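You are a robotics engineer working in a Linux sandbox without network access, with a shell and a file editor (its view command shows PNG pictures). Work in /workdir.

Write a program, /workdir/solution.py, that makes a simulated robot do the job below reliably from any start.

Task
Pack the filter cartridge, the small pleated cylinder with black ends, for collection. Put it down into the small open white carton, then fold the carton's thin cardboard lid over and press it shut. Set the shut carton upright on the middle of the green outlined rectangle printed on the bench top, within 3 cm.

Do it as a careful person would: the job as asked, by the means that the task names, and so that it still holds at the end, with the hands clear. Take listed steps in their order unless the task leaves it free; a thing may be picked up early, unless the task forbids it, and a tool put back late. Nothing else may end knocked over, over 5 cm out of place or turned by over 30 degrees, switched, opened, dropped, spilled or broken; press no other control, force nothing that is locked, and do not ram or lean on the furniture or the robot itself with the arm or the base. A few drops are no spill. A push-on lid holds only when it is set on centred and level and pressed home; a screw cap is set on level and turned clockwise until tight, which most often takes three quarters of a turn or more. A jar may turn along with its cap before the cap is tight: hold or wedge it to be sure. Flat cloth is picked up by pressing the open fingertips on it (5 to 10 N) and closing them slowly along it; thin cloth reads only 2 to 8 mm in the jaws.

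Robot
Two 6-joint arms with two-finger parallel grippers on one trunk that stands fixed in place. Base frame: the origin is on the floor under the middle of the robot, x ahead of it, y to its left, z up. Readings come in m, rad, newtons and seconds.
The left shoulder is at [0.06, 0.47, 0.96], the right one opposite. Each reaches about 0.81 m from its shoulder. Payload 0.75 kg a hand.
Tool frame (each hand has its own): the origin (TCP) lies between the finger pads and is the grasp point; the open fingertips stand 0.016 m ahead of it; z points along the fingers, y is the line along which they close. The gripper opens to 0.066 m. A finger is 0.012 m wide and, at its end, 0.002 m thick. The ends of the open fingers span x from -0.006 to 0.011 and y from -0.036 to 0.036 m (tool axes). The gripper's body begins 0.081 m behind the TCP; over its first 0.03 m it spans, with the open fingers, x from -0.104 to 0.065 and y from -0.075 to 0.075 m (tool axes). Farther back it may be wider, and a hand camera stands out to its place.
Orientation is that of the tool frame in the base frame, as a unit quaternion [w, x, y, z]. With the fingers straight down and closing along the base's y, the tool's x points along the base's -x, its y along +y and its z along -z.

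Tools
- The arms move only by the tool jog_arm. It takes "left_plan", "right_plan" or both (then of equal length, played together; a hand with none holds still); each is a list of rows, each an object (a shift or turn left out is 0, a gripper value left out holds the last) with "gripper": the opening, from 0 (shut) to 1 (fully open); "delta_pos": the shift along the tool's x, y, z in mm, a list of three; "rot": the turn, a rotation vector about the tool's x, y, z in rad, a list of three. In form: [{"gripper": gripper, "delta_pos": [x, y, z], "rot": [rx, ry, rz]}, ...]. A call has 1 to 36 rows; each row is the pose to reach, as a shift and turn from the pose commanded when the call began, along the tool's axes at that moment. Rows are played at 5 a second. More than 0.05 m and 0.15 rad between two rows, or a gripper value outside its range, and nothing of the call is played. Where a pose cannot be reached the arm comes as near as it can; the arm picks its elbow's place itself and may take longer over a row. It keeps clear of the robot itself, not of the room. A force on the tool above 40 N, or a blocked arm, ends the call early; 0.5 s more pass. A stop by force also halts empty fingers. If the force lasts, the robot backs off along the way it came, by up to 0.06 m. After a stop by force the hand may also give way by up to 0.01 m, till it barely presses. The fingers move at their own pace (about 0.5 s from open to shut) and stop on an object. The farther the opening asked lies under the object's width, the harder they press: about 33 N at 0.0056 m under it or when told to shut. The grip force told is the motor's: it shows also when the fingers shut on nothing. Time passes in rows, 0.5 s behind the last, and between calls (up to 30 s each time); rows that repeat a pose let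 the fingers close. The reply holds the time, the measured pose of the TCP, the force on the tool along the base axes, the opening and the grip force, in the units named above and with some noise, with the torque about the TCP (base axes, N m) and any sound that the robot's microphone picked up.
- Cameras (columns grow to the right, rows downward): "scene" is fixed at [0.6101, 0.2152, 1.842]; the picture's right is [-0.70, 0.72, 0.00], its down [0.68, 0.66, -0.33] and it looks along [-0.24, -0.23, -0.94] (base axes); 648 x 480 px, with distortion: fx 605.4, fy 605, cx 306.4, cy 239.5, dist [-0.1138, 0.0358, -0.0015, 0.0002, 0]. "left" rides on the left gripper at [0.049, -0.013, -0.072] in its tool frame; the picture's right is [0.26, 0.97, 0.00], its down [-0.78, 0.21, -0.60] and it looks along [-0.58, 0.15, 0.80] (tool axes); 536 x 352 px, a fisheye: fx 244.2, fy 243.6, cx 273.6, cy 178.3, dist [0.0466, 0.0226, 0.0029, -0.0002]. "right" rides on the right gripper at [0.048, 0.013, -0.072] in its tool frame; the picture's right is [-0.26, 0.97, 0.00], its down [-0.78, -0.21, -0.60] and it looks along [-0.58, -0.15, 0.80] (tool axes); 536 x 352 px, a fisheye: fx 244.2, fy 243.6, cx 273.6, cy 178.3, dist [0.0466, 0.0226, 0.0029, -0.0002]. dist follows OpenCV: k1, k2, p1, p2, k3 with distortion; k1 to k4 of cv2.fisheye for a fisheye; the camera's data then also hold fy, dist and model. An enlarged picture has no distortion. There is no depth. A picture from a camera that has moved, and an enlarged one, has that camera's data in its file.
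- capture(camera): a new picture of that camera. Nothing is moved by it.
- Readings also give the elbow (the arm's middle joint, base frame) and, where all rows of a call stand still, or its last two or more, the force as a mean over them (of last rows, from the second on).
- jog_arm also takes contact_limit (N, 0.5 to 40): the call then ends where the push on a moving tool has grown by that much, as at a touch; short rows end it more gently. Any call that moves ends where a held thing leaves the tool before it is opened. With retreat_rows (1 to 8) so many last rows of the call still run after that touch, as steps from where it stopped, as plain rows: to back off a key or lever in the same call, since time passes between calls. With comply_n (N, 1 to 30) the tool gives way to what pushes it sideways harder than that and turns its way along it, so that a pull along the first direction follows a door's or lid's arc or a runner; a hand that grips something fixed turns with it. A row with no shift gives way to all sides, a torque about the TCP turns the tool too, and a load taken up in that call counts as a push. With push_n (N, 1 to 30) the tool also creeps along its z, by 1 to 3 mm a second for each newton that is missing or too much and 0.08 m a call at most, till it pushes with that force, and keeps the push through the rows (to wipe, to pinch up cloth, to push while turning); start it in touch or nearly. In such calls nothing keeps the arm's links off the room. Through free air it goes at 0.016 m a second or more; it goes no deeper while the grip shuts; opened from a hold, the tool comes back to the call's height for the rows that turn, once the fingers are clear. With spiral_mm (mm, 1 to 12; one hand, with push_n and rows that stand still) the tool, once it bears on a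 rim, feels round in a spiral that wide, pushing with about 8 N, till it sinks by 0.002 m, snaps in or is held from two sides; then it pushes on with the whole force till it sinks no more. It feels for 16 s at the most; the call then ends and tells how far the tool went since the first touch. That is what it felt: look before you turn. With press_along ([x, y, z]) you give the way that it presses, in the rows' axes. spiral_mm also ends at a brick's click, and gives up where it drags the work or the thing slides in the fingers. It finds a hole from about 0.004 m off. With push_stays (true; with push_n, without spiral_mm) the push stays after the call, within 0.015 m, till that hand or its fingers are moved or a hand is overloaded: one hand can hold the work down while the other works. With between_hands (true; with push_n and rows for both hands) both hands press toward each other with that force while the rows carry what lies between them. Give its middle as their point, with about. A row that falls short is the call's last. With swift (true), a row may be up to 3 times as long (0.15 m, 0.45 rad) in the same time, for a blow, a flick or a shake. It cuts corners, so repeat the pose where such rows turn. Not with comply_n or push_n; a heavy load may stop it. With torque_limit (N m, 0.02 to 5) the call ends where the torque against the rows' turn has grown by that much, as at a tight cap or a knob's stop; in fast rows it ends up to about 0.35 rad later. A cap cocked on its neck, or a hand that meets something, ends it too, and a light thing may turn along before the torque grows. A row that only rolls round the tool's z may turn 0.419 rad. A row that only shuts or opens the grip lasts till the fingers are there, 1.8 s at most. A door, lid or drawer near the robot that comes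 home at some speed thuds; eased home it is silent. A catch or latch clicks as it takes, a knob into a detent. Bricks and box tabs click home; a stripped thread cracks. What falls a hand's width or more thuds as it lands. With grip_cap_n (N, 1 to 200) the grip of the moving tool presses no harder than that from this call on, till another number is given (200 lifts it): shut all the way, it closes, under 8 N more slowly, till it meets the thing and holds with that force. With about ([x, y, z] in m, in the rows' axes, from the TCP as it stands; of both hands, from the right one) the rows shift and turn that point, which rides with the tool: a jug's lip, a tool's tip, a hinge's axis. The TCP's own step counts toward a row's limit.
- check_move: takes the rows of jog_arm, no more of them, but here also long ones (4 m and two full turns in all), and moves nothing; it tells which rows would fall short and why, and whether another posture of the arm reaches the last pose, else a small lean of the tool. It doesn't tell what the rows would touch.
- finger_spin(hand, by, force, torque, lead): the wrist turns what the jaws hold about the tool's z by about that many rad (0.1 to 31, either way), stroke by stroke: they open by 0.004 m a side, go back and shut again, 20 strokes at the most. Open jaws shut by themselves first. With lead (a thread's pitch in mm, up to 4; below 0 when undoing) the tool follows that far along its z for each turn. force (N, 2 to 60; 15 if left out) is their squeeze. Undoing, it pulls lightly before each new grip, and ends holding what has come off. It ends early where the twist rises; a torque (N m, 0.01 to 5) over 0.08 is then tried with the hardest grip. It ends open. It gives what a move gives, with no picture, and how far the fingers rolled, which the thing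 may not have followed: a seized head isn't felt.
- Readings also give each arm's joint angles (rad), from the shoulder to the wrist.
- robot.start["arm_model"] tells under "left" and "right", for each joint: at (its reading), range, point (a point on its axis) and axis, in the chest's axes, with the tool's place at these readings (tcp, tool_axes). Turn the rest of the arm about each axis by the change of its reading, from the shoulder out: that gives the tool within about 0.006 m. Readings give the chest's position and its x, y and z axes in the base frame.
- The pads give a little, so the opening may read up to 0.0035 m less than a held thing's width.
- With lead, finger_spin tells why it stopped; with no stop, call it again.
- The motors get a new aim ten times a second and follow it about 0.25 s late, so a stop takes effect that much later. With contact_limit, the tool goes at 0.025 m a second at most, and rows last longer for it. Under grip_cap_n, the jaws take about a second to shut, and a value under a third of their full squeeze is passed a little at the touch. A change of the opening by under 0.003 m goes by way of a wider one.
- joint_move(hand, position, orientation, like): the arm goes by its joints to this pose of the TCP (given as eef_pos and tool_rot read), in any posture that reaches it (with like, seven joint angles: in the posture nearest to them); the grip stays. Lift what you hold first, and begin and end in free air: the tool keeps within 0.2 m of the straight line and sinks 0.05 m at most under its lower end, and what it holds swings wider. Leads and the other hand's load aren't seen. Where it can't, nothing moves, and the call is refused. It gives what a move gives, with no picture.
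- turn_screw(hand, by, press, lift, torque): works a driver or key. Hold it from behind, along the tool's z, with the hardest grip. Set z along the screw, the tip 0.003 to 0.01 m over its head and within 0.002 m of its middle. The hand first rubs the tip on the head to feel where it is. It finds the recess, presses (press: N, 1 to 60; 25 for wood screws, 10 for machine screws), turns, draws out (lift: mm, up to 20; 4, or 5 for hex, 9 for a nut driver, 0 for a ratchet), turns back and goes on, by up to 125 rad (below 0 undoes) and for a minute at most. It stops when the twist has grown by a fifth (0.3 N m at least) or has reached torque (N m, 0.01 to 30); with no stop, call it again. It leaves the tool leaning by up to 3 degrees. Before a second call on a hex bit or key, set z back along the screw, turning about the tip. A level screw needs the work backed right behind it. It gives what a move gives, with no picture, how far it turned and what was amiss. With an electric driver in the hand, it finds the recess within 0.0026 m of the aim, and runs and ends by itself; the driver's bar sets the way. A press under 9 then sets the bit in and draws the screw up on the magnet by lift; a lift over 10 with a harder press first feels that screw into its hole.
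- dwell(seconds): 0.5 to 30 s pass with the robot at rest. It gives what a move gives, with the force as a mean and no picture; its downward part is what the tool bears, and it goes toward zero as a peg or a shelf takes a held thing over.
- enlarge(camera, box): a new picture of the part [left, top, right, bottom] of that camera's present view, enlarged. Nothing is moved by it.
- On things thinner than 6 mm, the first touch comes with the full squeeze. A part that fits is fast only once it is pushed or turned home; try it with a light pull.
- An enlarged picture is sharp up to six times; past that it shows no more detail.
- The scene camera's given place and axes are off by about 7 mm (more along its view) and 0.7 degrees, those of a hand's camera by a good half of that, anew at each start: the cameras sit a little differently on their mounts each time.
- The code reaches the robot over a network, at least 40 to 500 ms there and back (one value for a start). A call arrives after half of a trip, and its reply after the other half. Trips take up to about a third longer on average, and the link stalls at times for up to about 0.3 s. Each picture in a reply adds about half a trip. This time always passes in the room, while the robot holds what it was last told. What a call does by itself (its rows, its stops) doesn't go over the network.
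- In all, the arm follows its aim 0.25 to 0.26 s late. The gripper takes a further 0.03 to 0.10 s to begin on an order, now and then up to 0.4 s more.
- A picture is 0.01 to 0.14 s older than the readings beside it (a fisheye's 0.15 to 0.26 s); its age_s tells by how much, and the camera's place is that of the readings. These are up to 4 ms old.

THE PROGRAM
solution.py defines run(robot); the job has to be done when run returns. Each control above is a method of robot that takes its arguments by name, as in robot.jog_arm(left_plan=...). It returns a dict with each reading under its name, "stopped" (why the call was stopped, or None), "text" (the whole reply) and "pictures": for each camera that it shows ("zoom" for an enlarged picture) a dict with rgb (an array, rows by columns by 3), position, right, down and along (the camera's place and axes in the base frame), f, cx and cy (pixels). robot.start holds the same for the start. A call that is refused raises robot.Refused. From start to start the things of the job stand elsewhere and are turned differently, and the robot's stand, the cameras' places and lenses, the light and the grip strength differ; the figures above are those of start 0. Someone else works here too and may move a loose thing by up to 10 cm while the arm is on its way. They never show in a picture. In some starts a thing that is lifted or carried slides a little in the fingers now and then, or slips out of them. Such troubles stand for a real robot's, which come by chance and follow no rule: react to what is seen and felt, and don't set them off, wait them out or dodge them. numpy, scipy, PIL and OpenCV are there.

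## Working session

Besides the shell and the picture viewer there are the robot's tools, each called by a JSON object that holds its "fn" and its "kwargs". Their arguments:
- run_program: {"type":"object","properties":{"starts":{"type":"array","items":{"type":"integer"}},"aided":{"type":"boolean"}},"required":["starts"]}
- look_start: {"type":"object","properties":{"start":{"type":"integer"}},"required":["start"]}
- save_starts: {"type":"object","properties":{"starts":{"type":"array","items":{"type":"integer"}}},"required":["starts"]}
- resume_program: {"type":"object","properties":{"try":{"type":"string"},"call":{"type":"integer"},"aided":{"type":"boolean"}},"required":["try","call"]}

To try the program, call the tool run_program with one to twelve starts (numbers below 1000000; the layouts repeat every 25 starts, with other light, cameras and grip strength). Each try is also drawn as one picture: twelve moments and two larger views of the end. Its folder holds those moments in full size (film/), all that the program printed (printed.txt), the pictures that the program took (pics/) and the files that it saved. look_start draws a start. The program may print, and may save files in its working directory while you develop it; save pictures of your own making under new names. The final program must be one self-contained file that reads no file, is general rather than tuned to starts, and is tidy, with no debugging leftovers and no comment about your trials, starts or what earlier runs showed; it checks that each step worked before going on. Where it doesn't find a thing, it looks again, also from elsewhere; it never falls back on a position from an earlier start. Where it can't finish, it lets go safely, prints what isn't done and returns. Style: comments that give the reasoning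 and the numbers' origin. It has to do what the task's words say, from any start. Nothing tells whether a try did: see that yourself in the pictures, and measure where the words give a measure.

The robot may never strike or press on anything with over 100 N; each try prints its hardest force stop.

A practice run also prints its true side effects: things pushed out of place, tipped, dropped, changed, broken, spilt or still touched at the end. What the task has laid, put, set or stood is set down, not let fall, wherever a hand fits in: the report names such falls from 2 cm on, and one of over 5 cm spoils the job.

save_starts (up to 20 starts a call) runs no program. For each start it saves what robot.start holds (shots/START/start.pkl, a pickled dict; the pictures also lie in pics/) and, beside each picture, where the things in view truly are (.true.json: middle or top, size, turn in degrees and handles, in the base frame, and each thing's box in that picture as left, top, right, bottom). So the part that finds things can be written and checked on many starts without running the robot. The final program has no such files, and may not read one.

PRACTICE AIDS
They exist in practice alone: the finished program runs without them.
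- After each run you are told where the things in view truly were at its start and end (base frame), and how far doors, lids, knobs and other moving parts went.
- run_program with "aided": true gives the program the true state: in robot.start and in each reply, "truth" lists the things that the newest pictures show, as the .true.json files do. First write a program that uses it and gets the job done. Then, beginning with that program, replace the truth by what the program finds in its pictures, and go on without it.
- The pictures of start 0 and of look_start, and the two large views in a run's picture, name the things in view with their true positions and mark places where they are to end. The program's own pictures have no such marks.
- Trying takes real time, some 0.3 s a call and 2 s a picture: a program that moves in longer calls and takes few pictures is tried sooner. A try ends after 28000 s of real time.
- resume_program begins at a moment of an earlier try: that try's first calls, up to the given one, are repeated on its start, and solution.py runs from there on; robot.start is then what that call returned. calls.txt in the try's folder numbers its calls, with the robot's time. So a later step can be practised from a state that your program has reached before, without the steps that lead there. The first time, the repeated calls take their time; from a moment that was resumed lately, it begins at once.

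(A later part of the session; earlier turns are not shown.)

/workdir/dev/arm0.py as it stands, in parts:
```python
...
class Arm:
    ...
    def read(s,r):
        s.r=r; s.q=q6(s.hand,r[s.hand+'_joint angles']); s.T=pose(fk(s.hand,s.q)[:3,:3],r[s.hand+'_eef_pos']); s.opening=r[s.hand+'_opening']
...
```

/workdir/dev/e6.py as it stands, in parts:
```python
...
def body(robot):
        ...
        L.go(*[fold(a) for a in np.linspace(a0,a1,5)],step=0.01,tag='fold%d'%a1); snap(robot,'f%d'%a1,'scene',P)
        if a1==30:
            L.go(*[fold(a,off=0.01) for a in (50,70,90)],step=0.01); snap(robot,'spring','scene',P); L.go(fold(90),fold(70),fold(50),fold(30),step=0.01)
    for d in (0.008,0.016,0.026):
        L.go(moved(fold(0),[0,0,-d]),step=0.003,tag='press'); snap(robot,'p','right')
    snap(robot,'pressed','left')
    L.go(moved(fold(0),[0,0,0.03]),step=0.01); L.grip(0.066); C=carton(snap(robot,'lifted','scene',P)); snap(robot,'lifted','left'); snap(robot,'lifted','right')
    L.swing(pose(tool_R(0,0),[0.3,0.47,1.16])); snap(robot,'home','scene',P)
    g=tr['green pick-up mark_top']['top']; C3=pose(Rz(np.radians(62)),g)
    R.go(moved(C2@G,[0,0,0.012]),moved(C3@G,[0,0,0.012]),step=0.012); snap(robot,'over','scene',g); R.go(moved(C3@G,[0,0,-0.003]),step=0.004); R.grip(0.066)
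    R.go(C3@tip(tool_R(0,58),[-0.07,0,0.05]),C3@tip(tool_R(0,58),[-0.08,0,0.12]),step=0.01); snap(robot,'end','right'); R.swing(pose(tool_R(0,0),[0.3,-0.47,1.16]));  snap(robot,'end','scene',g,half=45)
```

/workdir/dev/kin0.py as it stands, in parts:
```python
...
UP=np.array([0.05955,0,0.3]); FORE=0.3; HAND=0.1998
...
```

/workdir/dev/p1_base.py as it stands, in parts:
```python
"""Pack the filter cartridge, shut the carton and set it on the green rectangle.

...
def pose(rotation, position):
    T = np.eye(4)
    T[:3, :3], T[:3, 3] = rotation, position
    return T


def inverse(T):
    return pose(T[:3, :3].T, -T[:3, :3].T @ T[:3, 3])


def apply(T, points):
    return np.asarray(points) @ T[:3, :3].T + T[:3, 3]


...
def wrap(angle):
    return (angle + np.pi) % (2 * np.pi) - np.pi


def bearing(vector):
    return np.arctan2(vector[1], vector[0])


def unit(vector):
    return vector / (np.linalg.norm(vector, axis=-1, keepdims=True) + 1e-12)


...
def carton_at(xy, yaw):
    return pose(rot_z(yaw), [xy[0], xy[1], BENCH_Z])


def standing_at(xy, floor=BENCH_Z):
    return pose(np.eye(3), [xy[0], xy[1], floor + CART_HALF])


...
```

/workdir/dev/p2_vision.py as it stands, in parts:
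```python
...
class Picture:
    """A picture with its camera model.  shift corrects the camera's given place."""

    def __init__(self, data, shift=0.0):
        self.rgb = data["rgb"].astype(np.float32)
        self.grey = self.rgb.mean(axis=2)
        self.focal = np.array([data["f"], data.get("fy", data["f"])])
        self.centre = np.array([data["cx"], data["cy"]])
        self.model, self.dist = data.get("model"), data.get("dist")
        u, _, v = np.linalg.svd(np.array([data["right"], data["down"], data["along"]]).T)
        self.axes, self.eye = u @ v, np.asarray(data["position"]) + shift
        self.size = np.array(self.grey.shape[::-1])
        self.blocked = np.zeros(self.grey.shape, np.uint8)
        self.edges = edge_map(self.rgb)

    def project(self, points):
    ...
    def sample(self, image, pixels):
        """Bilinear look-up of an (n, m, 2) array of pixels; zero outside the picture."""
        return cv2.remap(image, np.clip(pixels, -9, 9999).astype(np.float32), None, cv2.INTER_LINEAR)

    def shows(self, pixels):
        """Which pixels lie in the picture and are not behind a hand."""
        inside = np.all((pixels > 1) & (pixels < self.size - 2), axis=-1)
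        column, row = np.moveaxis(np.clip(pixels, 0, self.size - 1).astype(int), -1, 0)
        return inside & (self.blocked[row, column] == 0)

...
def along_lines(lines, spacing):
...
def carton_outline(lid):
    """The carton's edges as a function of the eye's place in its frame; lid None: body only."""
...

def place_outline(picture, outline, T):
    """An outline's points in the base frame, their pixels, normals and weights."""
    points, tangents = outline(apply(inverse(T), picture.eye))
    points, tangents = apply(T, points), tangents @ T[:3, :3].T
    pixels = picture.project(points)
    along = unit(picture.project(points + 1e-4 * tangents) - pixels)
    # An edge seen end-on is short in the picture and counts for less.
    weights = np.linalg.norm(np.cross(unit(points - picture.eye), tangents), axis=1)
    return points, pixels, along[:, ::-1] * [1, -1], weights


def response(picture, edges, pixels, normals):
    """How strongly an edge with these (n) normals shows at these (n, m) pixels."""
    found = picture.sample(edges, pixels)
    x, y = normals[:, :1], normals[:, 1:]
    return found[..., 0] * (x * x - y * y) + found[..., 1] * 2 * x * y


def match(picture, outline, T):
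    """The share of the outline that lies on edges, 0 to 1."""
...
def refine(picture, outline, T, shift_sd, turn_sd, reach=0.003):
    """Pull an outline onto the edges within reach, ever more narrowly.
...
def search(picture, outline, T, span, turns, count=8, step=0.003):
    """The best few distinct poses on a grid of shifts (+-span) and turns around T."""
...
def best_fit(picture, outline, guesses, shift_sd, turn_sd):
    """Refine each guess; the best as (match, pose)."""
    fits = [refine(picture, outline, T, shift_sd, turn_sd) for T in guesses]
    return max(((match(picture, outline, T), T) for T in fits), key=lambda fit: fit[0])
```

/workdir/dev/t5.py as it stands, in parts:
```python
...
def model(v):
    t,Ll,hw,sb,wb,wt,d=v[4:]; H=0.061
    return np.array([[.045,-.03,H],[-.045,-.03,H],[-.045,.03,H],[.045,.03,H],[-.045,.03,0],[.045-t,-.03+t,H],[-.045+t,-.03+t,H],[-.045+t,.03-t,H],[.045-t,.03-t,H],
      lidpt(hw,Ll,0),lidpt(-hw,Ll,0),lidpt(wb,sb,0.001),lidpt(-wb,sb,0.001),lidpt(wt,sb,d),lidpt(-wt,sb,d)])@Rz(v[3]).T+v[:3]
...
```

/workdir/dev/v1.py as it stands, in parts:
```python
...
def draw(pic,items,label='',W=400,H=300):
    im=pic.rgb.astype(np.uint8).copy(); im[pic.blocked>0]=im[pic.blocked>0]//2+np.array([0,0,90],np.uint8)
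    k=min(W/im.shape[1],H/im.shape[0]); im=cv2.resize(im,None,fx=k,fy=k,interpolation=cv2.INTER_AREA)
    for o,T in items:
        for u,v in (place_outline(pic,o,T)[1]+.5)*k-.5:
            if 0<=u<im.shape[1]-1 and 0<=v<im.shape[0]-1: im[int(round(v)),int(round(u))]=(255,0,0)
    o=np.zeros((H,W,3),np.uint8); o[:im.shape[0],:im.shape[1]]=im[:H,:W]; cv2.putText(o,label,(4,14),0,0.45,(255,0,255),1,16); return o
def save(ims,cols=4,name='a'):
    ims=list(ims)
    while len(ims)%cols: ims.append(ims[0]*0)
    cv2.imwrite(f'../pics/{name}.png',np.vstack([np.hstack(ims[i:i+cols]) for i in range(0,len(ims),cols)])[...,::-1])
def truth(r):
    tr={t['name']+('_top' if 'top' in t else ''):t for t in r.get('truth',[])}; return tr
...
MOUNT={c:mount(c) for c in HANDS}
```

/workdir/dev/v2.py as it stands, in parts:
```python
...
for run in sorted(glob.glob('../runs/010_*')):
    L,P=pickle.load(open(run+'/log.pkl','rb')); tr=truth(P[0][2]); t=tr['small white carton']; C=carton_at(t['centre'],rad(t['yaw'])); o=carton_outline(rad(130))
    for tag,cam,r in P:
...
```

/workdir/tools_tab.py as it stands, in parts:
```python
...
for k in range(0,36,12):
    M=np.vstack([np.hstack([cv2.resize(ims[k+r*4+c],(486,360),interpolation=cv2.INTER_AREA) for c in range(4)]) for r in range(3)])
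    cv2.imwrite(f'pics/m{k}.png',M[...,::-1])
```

View /workdir/pics/a.png

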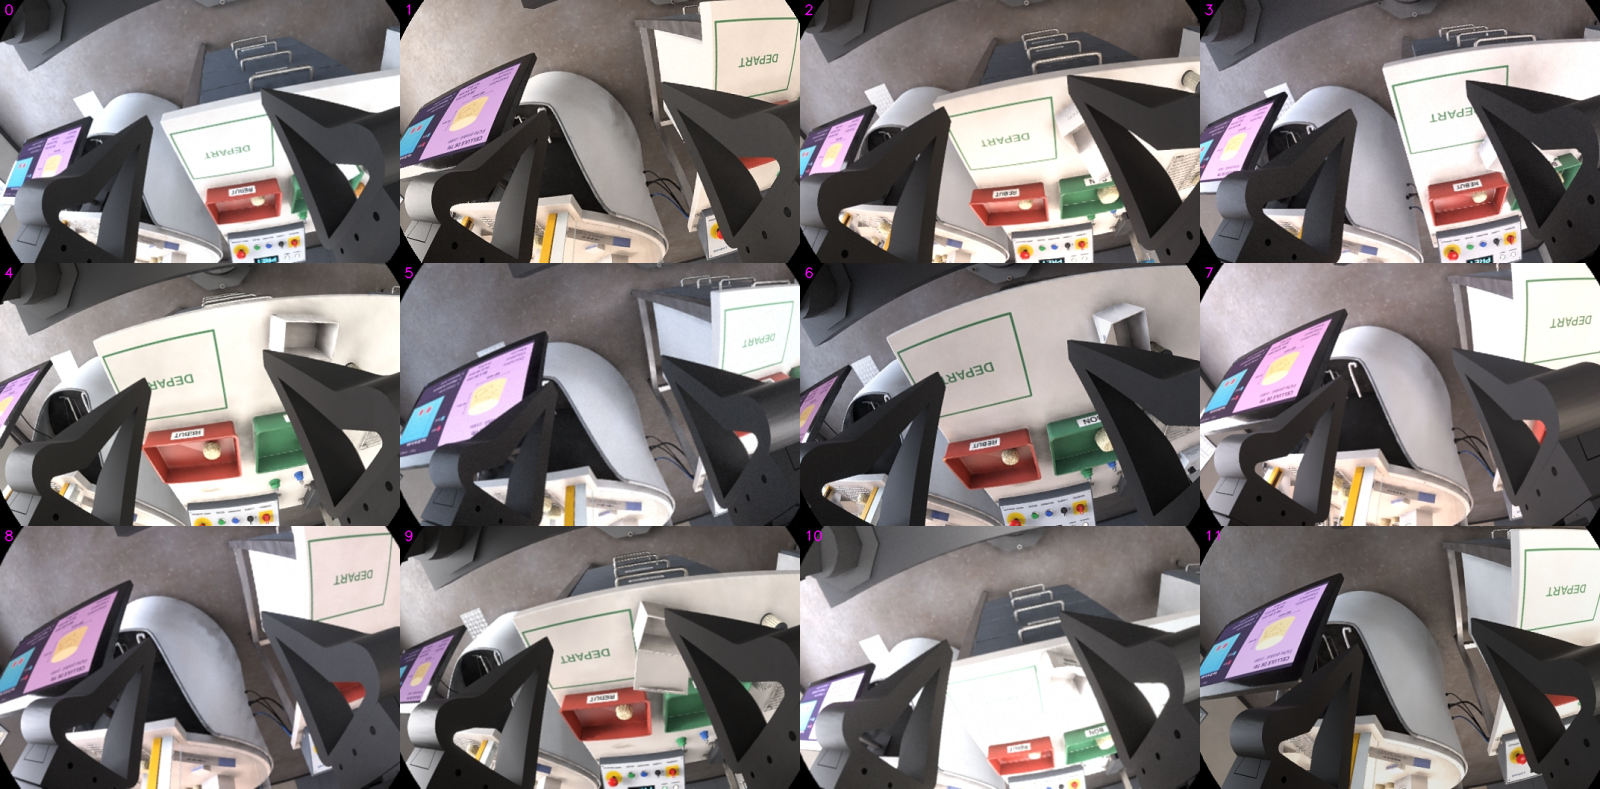

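```bash
cd /workdir/dev; cat > v4.py <<'E'
exec(open('v1.py').read())
from scipy.optimize import least_squares
np.set_printoptions(precision=2)
def lines(p,op=0.066):
    a0,a1,b0,b1,c1,tz=p*1e-3; out=[]
    for s in (-1,1):
        y=op/2
        out+=[((a0,s*y,tz),(a1,s*y,-0.024)),((a0,s*y,tz),(b0,s*y,tz)),((b0,s*(y+0.002),tz),(b1,s*(y+c1),-0.004))]
    return out
def pts(p,op=0.066):
    P=[];D=[]
    for (a,b),n in zip(np.array(lines(p,op)),(20,6,14)*2):
        P.append(a+np.outer((np.arange(n)+.5)/n,b-a)); D.append(np.tile(unit(b-a),(n,1)))
    return np.vstack(P),np.vstack(D)
D=[]
for s in range(40):
    d=pickle.load(open(f'../shots/{s}/start.pkl','rb'))
    for cam in HANDS:
        pic=Picture(d['pictures'][cam]); D.append((s,cam,pic,pose(pic.axes,pic.eye)@inverse(MOUNT[cam])))
p=np.array([-1.,-17,9,15,8,16])
for it in range(4):
    o=lambda eye:pts(p); obs=[];ims=[]
    for s,cam,pic,Tt in D:
        g=search(pic,o,Tt,(0.009,)*3,[np.zeros(3)],count=5,step=0.001)
        sc,T=max(((match(pic,o,T),T) for T in [refine(pic,o,T,0.003,rad(0.3),0.0015) for T in g]),key=lambda f:f[0])
        _,px,n,w=place_outline(pic,o,T); taps=np.linspace(-4,4,33)
        r=response(pic,pic.edges,px[:,None]+n[:,None]*taps[:,None],n); k=r.argmax(1)
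        obs.append((pic,Tt,px+n*taps[k][:,None],n,r.max(1)>0.4,(inverse(Tt)@T)[:3,3],sc)); ims.append(draw(pic,[(o,T)],'%d %.2f'%(s,sc),400,263))
    good=[ob for ob in obs if ob[6]>0.35]
    def res(x):
        R=[]
        for i,(pic,Tt,px,n,ok,_,_) in enumerate(good):
            sh=x[6+3*i:9+3*i]; R.append(np.sum((pic.project(apply(Tt,pts(x[:6])[0]+sh*1e-3))-px)*n,1)*ok); R.append(sh/2.5*0.5)
        R.append(x[6:].reshape(-1,3).mean(0)*100)
        return np.concatenate(R)
    from scipy.sparse import lil_matrix
    x0=np.r_[p,np.concatenate([g[5]*1e3 for g in good])]; S=lil_matrix((len(res(x0)),len(x0)),dtype=int); S[:,:6]=1
    for i in range(len(good)): S[83*i:83*i+83,6+3*i:9+3*i]=1
    S[-3:,:]=1
    f=least_squares(res,x0,loss='soft_l1',f_scale=0.5,max_nfev=12); p=f.x[:6]
    print(p,len(good),np.median(np.abs(f.fun)),f.x[6:].reshape(-1,3).std(0),np.percentile([ob[6] for ob in obs],[0,10,50,90]),flush=True)
save(ims[:12],4)
E
time python v4.py
```

```text
[ 0.06 -9.42  9.11 13.49 10.74 16.49] 74 0.2758225431770782 [3.21 2.63 4.15] [0.33 0.36 0.43 0.47]
[-0.58 -8.26  9.02 13.79  8.58 16.45] 80 0.40734145251083587 [3.46 2.32 3.94] [0.42 0.52 0.75 0.8 ]
[-0.57 -8.19  9.05 13.77  8.69 16.29] 80 0.4025360510119463 [3.54 2.26 4.14] [0.45 0.55 0.79 0.84]
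[-0.56 -8.19  9.05 13.77  8.7  16.29] 80 0.4050787608004728 [3.54 2.26 4.14] [0.45 0.55 0.79 0.84]
real	1m38.722s
user	2m3.340s
sys	0m1.359s
```

View /workdir/pics/a.png

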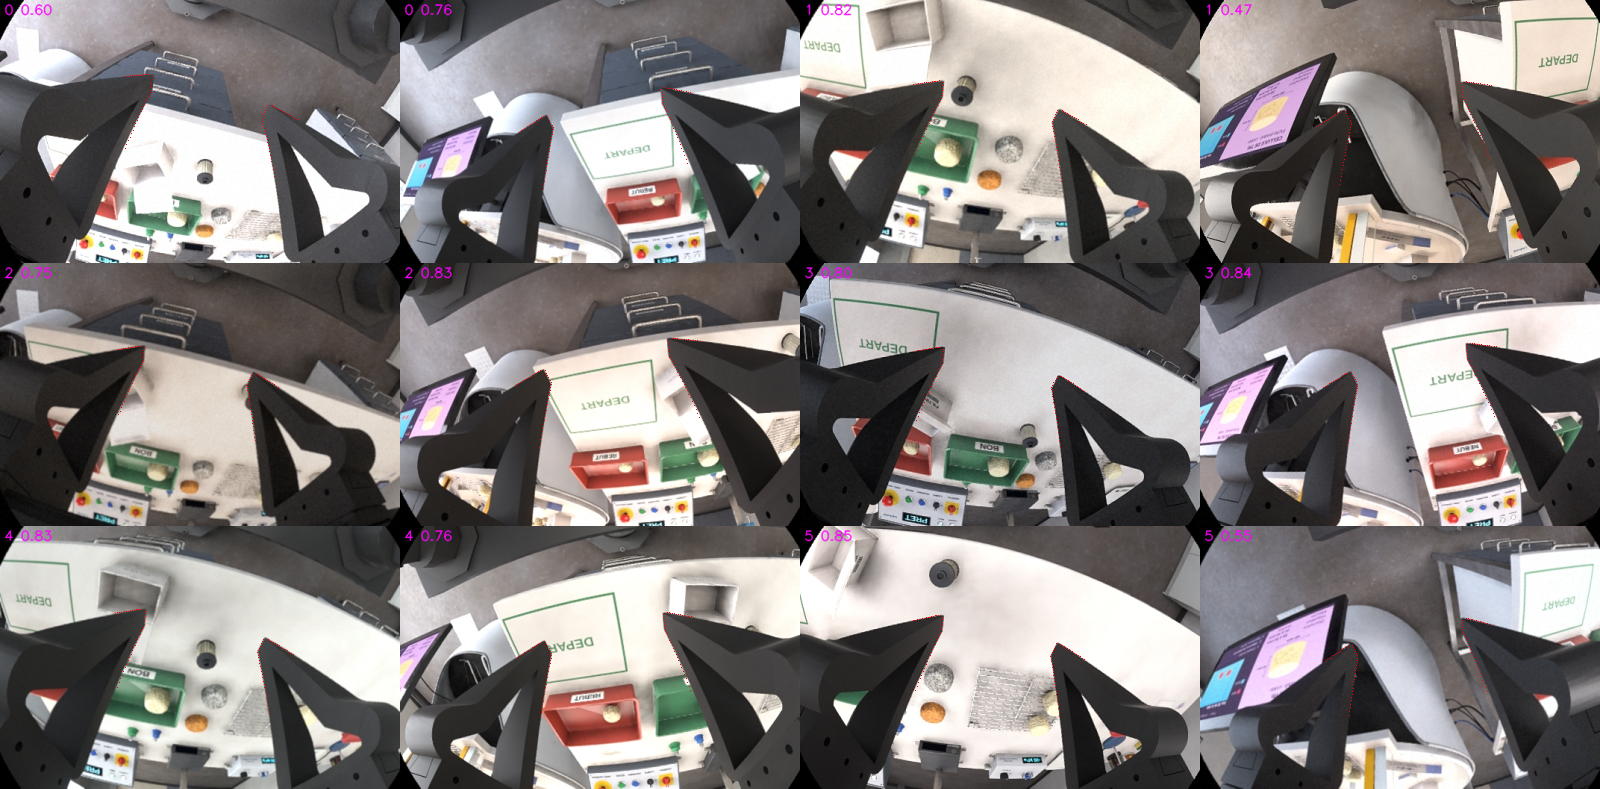

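```bash
cd /workdir/dev; python - <<'E'
s=open('v4.py').read()
s=s.replace("a0,a1,b0,b1,c1,tz=p*1e-3","a0,a1,b0,b1,c1,ya,y1,yb,yc=p*1e-3; tz=0.016")
s=s.replace("((a0,s*y,tz),(a1,s*y,-0.024)),((a0,s*y,tz),(b0,s*y,tz)),((b0,s*(y+0.002),tz),(b1,s*(y+c1),-0.004))","((a0,s*(y+ya),tz),(a1,s*(y+y1),-0.024)),((a0,s*(y+ya),tz),(b0,s*(y+yb),tz)),((b0,s*(y+yc),tz),(b1,s*(y+c1),-0.004))")
s=s.replace("p=np.array([-1.,-17,9,15,8,16])","p=np.array([-.5,-8,9,13.8,8.7,0,1,0,2.]); N=9")
s=s.replace("x[6+3*i:9+3*i]","x[N+3*i:N+3+3*i]").replace("x[:6]","x[:N]").replace("x[6:]","x[N:]").replace("S[:,:6]","S[:,:N]").replace("6+3*i:9+3*i]=1","N+3*i:N+3+3*i]=1").replace("(0.009,)*3","(0.011,)*3").replace("range(4)","range(3)").replace("step=0.001)","step=0.0012)").replace("max_nfev=12","max_nfev=25")
open('v4.py','w').write(s)
E
time python v4.py
```

```text
[ -0.35 -13.81   8.94  13.09  11.22  -0.19   3.37  -0.12   2.89] 80 0.22102429732830658 [3.8  2.24 4.92] [0.45 0.56 0.79 0.84]
[ -0.37 -14.68   8.91  12.99  11.39  -0.25   3.66  -0.21   2.91] 80 0.22929066288666916 [3.66 2.26 4.41] [0.46 0.59 0.82 0.86]
[ -0.36 -14.67   8.96  13.03  11.32  -0.24   3.67  -0.19   2.85] 80 0.2365579958298619 [3.68 2.25 4.47] [0.49 0.6  0.82 0.87]
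real	1m59.836s
user	2m23.034s
sys	0m1.510s
```

View /workdir/pics/a.png

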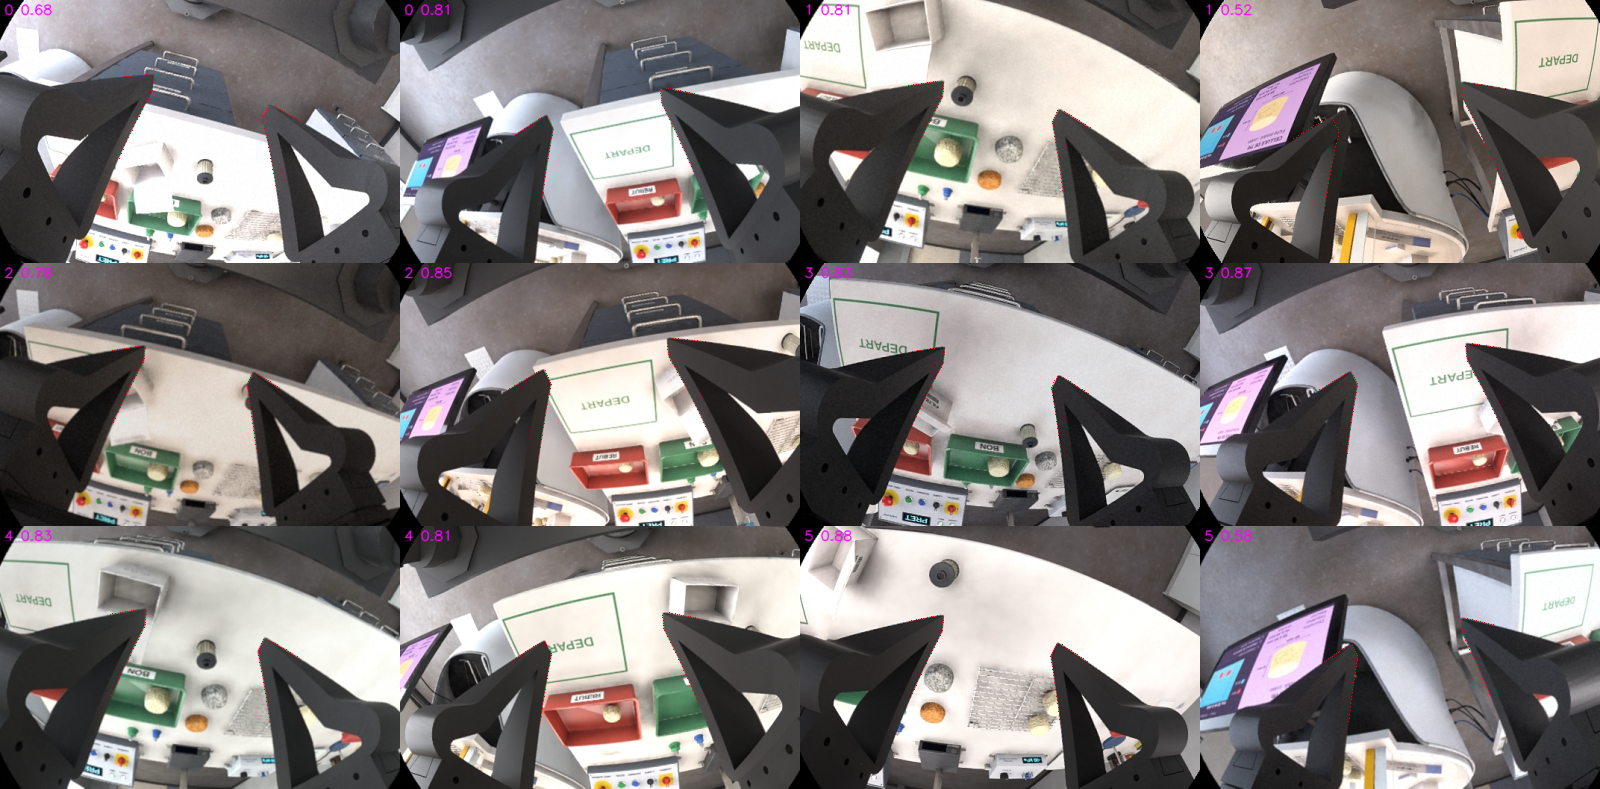

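```bash
cd /workdir/dev; python - <<'E'
s=open('p2_vision.py').read()
s=s.replace('''    """A picture with its camera model.  shift corrects the camera's given place."""

    def __init__(self, data, shift=0.0):''','''    """A picture with its camera model.  correction moves the camera's given place."""

    def __init__(self, data, correction=np.eye(4)):''')
s=s.replace('''self.axes, self.eye = u @ v, np.asarray(data["position"]) + shift''','''self.axes, self.eye = correction[:3, :3] @ u @ v, apply(correction, data["position"])''')
s=s.replace('''def place_outline(''','''def fingers_outline(eye):
    """The three edges at the end of each wide-open finger that its camera sees."""
    lines = np.array([[(-0.0004, 0.0328, TIP), (-0.0147, 0.0367, -0.024)],
                      [(-0.0004, 0.0328, TIP), (0.009, 0.0328, TIP)],
                      [(0.009, 0.0359, TIP), (0.013, 0.0443, -0.004)]])
    return along_lines([*lines, *(lines * [1, -1, 1])], 0.002)


def place_outline(''')
open('p2_vision.py','w').write(s)
E
cat > v5.py <<'E'
exec(open('v1.py').read())
import json
def top(pic,z=BENCH_Z,c=0.0025):
    xs=np.arange(0.15,0.85,c); ys=np.arange(-0.5,0.55,c)
    P=np.stack([*np.meshgrid(xs,ys,indexing='ij'),np.full((len(xs),len(ys)),z)],-1); px=pic.project(P)
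    return pic.sample(pic.rgb,px)
ims=[]
for s in range(20):
    d=pickle.load(open(f'../shots/{s}/start.pkl','rb')); p=Picture(d['pictures']['scene']); t=top(p).astype(np.uint8)[::-1,::-1].copy(); cv2.putText(t,str(s),(4,14),0,0.5,(255,0,255),1,16); ims.append(t)
save(ims,4)
for s in range(25):
    tr={t['name']+('_top' if 'top' in t else ''):t for t in json.load(open(f'../shots/{s}/pics/000_scene.true.json'))}
    c=tr.get('filter cartridge',{}).get('centre'); b=tr['small white carton']
    print(s,c and c[:2],c and round(np.hypot(c[0]-.06,c[1]-.47),2),b['centre'][:2],b['yaw'],round(np.hypot(b['centre'][0]-.06,b['centre'][1]-.47),2),round(np.hypot(b['centre'][0]-.06,b['centre'][1]+.47),2),tr['green pick-up mark_top']['top'][:2],tr['green pick-up mark_top']['yaw'])
E
python v5.py
```

```text
Traceback (most recent call last):
  File "/workdir/dev/v5.py", line 12, in <module>
    tr={t['name']+('_top' if 'top' in t else ''):t for t in json.load(open(f'../shots/{s}/pics/000_scene.true.json'))}
        ~^^^^^^^^
TypeError: string indices must be integers, not 'str'
```

View /workdir/pics/a.png

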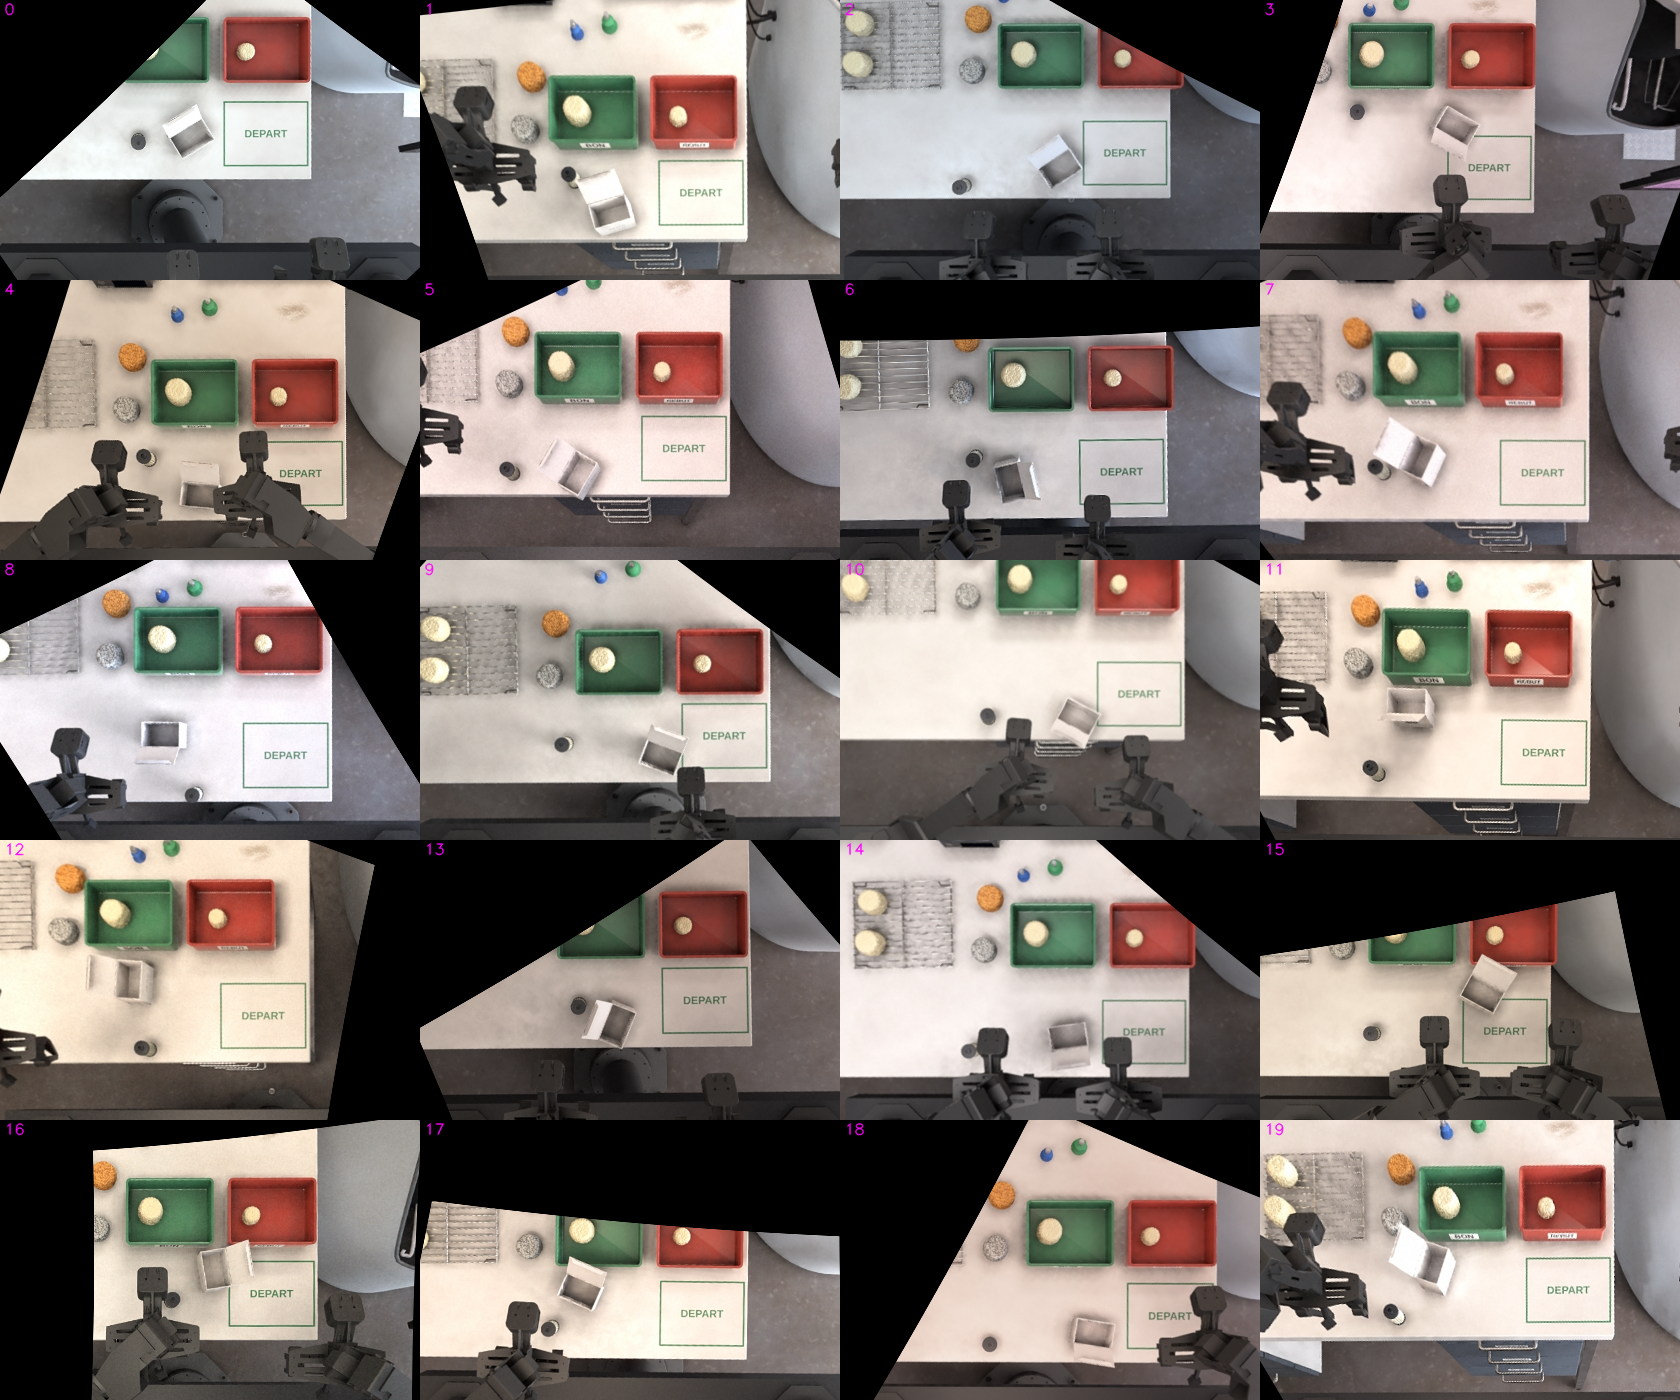

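```bash
cd /workdir/dev; cat > p3_scene.py <<'E'
# -------------------------------------------------------------- finding things
# The stretch of bench that the arms can reach, as (from, to) along x and along y.
WORK_X, WORK_Y = (0.2, 0.68), (-0.4, 0.48)
CELL = 0.0025                                   # of the bench map
LEVEL = (0.0, 0.0, 1.0)                         # scales a turn's leeway to "yaw only"
STIFF = 1e-4                                    # leeway of what may not change


def turns_about_z(degrees):
    return [angle * UP for angle in rad(degrees)]


def sweep(picture, outline, T, turns, keep):
    """The best few places for a thing, posed like T, anywhere on the reachable bench."""
    tile, fits = 0.04, []
    for x in np.arange(WORK_X[0] + tile, WORK_X[1], 2 * tile):
        for y in np.arange(WORK_Y[0] + tile, WORK_Y[1], 2 * tile):
            middle = pose(T[:3, :3], [x, y, T[2, 3]])
            if picture.shows(picture.project(middle[:3, 3])):
                guesses = search(picture, outline, middle, (tile, tile, 0), turns, count=2, step=0.004)
                fits += [best_fit(picture, outline, [guess], (0.006, 0.006, 0.004), (STIFF, STIFF, 0.1))
                         for guess in guesses]
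    return sorted(fits, key=lambda fit: -fit[0])[:keep]
E
cat > v6.py <<'E'
exec(open('v1.py').read()); exec(open('p3_scene.py').read())
import json
def tru(s):
    d=json.load(open(f'../shots/{s}/pics/000_scene.true.json')); return truth({'truth':d['things']})
def one(s):
    d=pickle.load(open(f'../shots/{s}/start.pkl','rb')); p=Picture(d['pictures']['scene']); tr=tru(s)
    t0=time.time(); f=sweep(p,carton_outline(None),carton_at((0,0),0),turns_about_z(np.arange(0,180,9)),8); t1=time.time()
    b=tr['small white carton']; out=f'{s} %.1fs '%(t1-t0)+' '.join('%.2f%s'%(m,'*' if np.hypot(*(T[:2,3]-b['centre'][:2]))<0.025 and abs(wrap(2*(bearing(T[:3,0])-rad(b['yaw']))))<0.3 else '') for m,T in f[:5])
    f=sweep(p,cartridge_outline,standing_at((0,0)),turns_about_z([0]),8)
    c=tr.get('filter cartridge')
    if c: out+=' | '+' '.join('%.2f%s'%(m,'*' if np.hypot(*(T[:2,3]-c['centre'][:2]))<0.025 else '') for m,T in f[:5])
    return out+' %.1fs'%(time.time()-t1)
if __name__=='__main__':
    from multiprocessing import Pool
    cv2.setNumThreads(1)
    for o in Pool(4).map(one,range(40)): print(o)
E
nproc; export OMP_NUM_THREADS=1 OPENBLAS_NUM_THREADS=1; time python v6.py
```

```text
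2
0 9.7s 0.52* 0.51* 0.51* 0.47* 0.45 | 0.60* 0.39* 0.28 0.26 0.26 2.2s
1 9.8s 0.64* 0.47 0.46* 0.46 0.46 | 0.48* 0.47* 0.47* 0.47* 0.36 2.1s
2 9.8s 0.67* 0.67* 0.67* 0.67* 0.52 | 0.63* 0.63* 0.47* 0.38 0.37 2.4s
3 10.1s 0.52* 0.50* 0.43 0.41 0.40 | 0.72* 0.72* 0.44 0.39 0.35 2.3s
4 10.0s 0.43 0.43 0.42 0.36 0.36 | 0.65* 0.50 0.38 0.36 0.36 2.3s
5 10.0s 0.53* 0.50* 0.44 0.41 0.39* | 0.66* 0.66* 0.66* 0.66* 0.66* 2.4s
6 10.3s 0.53* 0.53* 0.53* 0.43 0.43 | 0.63 0.63 0.63 0.59* 0.43 2.4s
7 10.0s 0.54* 0.53* 0.43 0.38 0.38 | 0.59* 0.59* 0.59* 0.59* 0.58* 2.4s
8 9.6s 0.63* 0.46* 0.40 0.37 0.36 | 0.54* 0.49 0.45 0.34 0.31 2.2s
9 10.5s 0.51* 0.51* 0.46* 0.45 0.41 | 0.62 0.62 0.61 0.55* 0.54* 2.4s
10 9.9s 0.51* 0.43 0.40 0.40 0.40 | 0.67* 0.66* 0.42 0.35 0.33 2.3s
11 10.2s 0.57* 0.57* 0.45* 0.42 0.42 | 0.65* 0.65* 0.47 0.47 0.36 2.4s
12 9.6s 0.55* 0.49 0.47 0.42 0.41 | 0.64* 0.64* 0.45 0.42 0.41 2.0s
13 7.9s 0.56* 0.46* 0.41 0.40 0.39 | 0.64* 0.64* 0.64* 0.52 0.52 1.8s
14 9.2s 0.55* 0.55* 0.54* 0.54 0.46 | 0.61 0.61 0.61 0.61 0.44 2.0s
15 9.7s 0.50* 0.50* 0.49* 0.46 0.46 | 0.65* 0.65* 0.65* 0.62 0.58 1.9s
16 7.5s 0.54* 0.47 0.46 0.46 0.46 | 0.51* 0.41 0.40 0.40 0.40 1.7s
17 7.8s 0.52* 0.49 0.49 0.47 0.44 | 0.59* 0.57 0.56 0.44 0.40 1.7s
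18 8.1s 0.62* 0.61* 0.51* 0.46 0.45 | 0.73* 0.45 0.44 0.40 0.39 1.8s
19 8.3s 0.50* 0.46 0.45 0.37 0.37 | 0.62* 0.62* 0.62* 0.37 0.37 2.0s
20 9.3s 0.48* 0.47 0.47 0.46 0.45 | 0.59* 0.51 0.46 0.38 0.38 2.0s
21 7.5s 0.54* 0.53* 0.47 0.40 0.39* | 0.65* 0.45 0.44 0.43 0.42* 1.6s
22 8.6s 0.58* 0.49 0.48 0.45 0.44 | 0.56 0.56 0.54* 0.54* 0.48 2.0s
23 7.3s 0.62* 0.56 0.51* 0.49 0.49 | 0.58 0.58 0.47 0.41 0.36 1.6s
24 6.9s 0.57* 0.57* 0.54 0.54 0.51 | 0.67* 0.50 0.43* 0.43* 0.36 1.7s
25 8.6s 0.55 0.53* 0.46 0.46 0.40 | 0.64* 0.64 0.64 0.37* 0.33 2.0s
26 8.3s 0.51* 0.51* 0.41 0.41* 0.40 | 0.64 0.64 0.62* 0.36* 0.35 2.1s
27 8.7s 0.62* 0.62* 0.47* 0.47* 0.45 | 0.63* 0.47* 0.47* 0.36 0.35 2.0s
28 8.4s 0.52* 0.52* 0.51* 0.41 0.41 | 0.63* 0.63* 0.63* 0.63* 0.46 2.1s
29 9.1s 0.47 0.43 0.40 0.40 0.40 | 0.68 0.68 0.65* 0.65* 0.38 2.1s
30 7.8s 0.67* 0.49 0.48* 0.48* 0.45 | 0.60 0.59 0.59 0.59 0.59 1.8s
31 8.8s 0.49* 0.49* 0.41 0.38* 0.38 | 0.61* 0.41 0.37 0.37 0.37 2.1s
32 9.2s 0.62* 0.50 0.45 0.42 0.42 | 0.70 0.70 0.70 0.70 0.69 2.1s
33 8.4s 0.54* 0.46 0.46 0.41* 0.39 | 0.63* 0.62* 0.62* 0.43 0.37 2.0s
34 8.7s 0.47* 0.45 0.42 0.41 0.41 | 0.64 0.63 0.63 0.63 0.61* 2.1s
35 9.2s 0.45* 0.44* 0.44 0.43* 0.38 | 0.58* 0.58* 0.58* 0.58* 0.58* 2.0s
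36 6.8s 0.53* 0.53* 0.38 0.38* 0.36 | 0.63* 0.62* 0.62* 0.43 0.43 1.0s
37 4.0s 0.65* 0.48 0.48 0.48 0.47 | 0.59* 0.59* 0.42 0.33 0.33 0.9s
38 4.2s 0.45* 0.41 0.40 0.38* 0.37 | 0.57 0.56 0.50* 0.50* 0.50* 1.0s
39 4.2s 0.70* 0.70* 0.69* 0.49 0.49 | 0.59* 0.58* 0.53 0.39 0.37 0.8s
real	1m55.066s
user	3m38.490s
sys	0m0.484s
```

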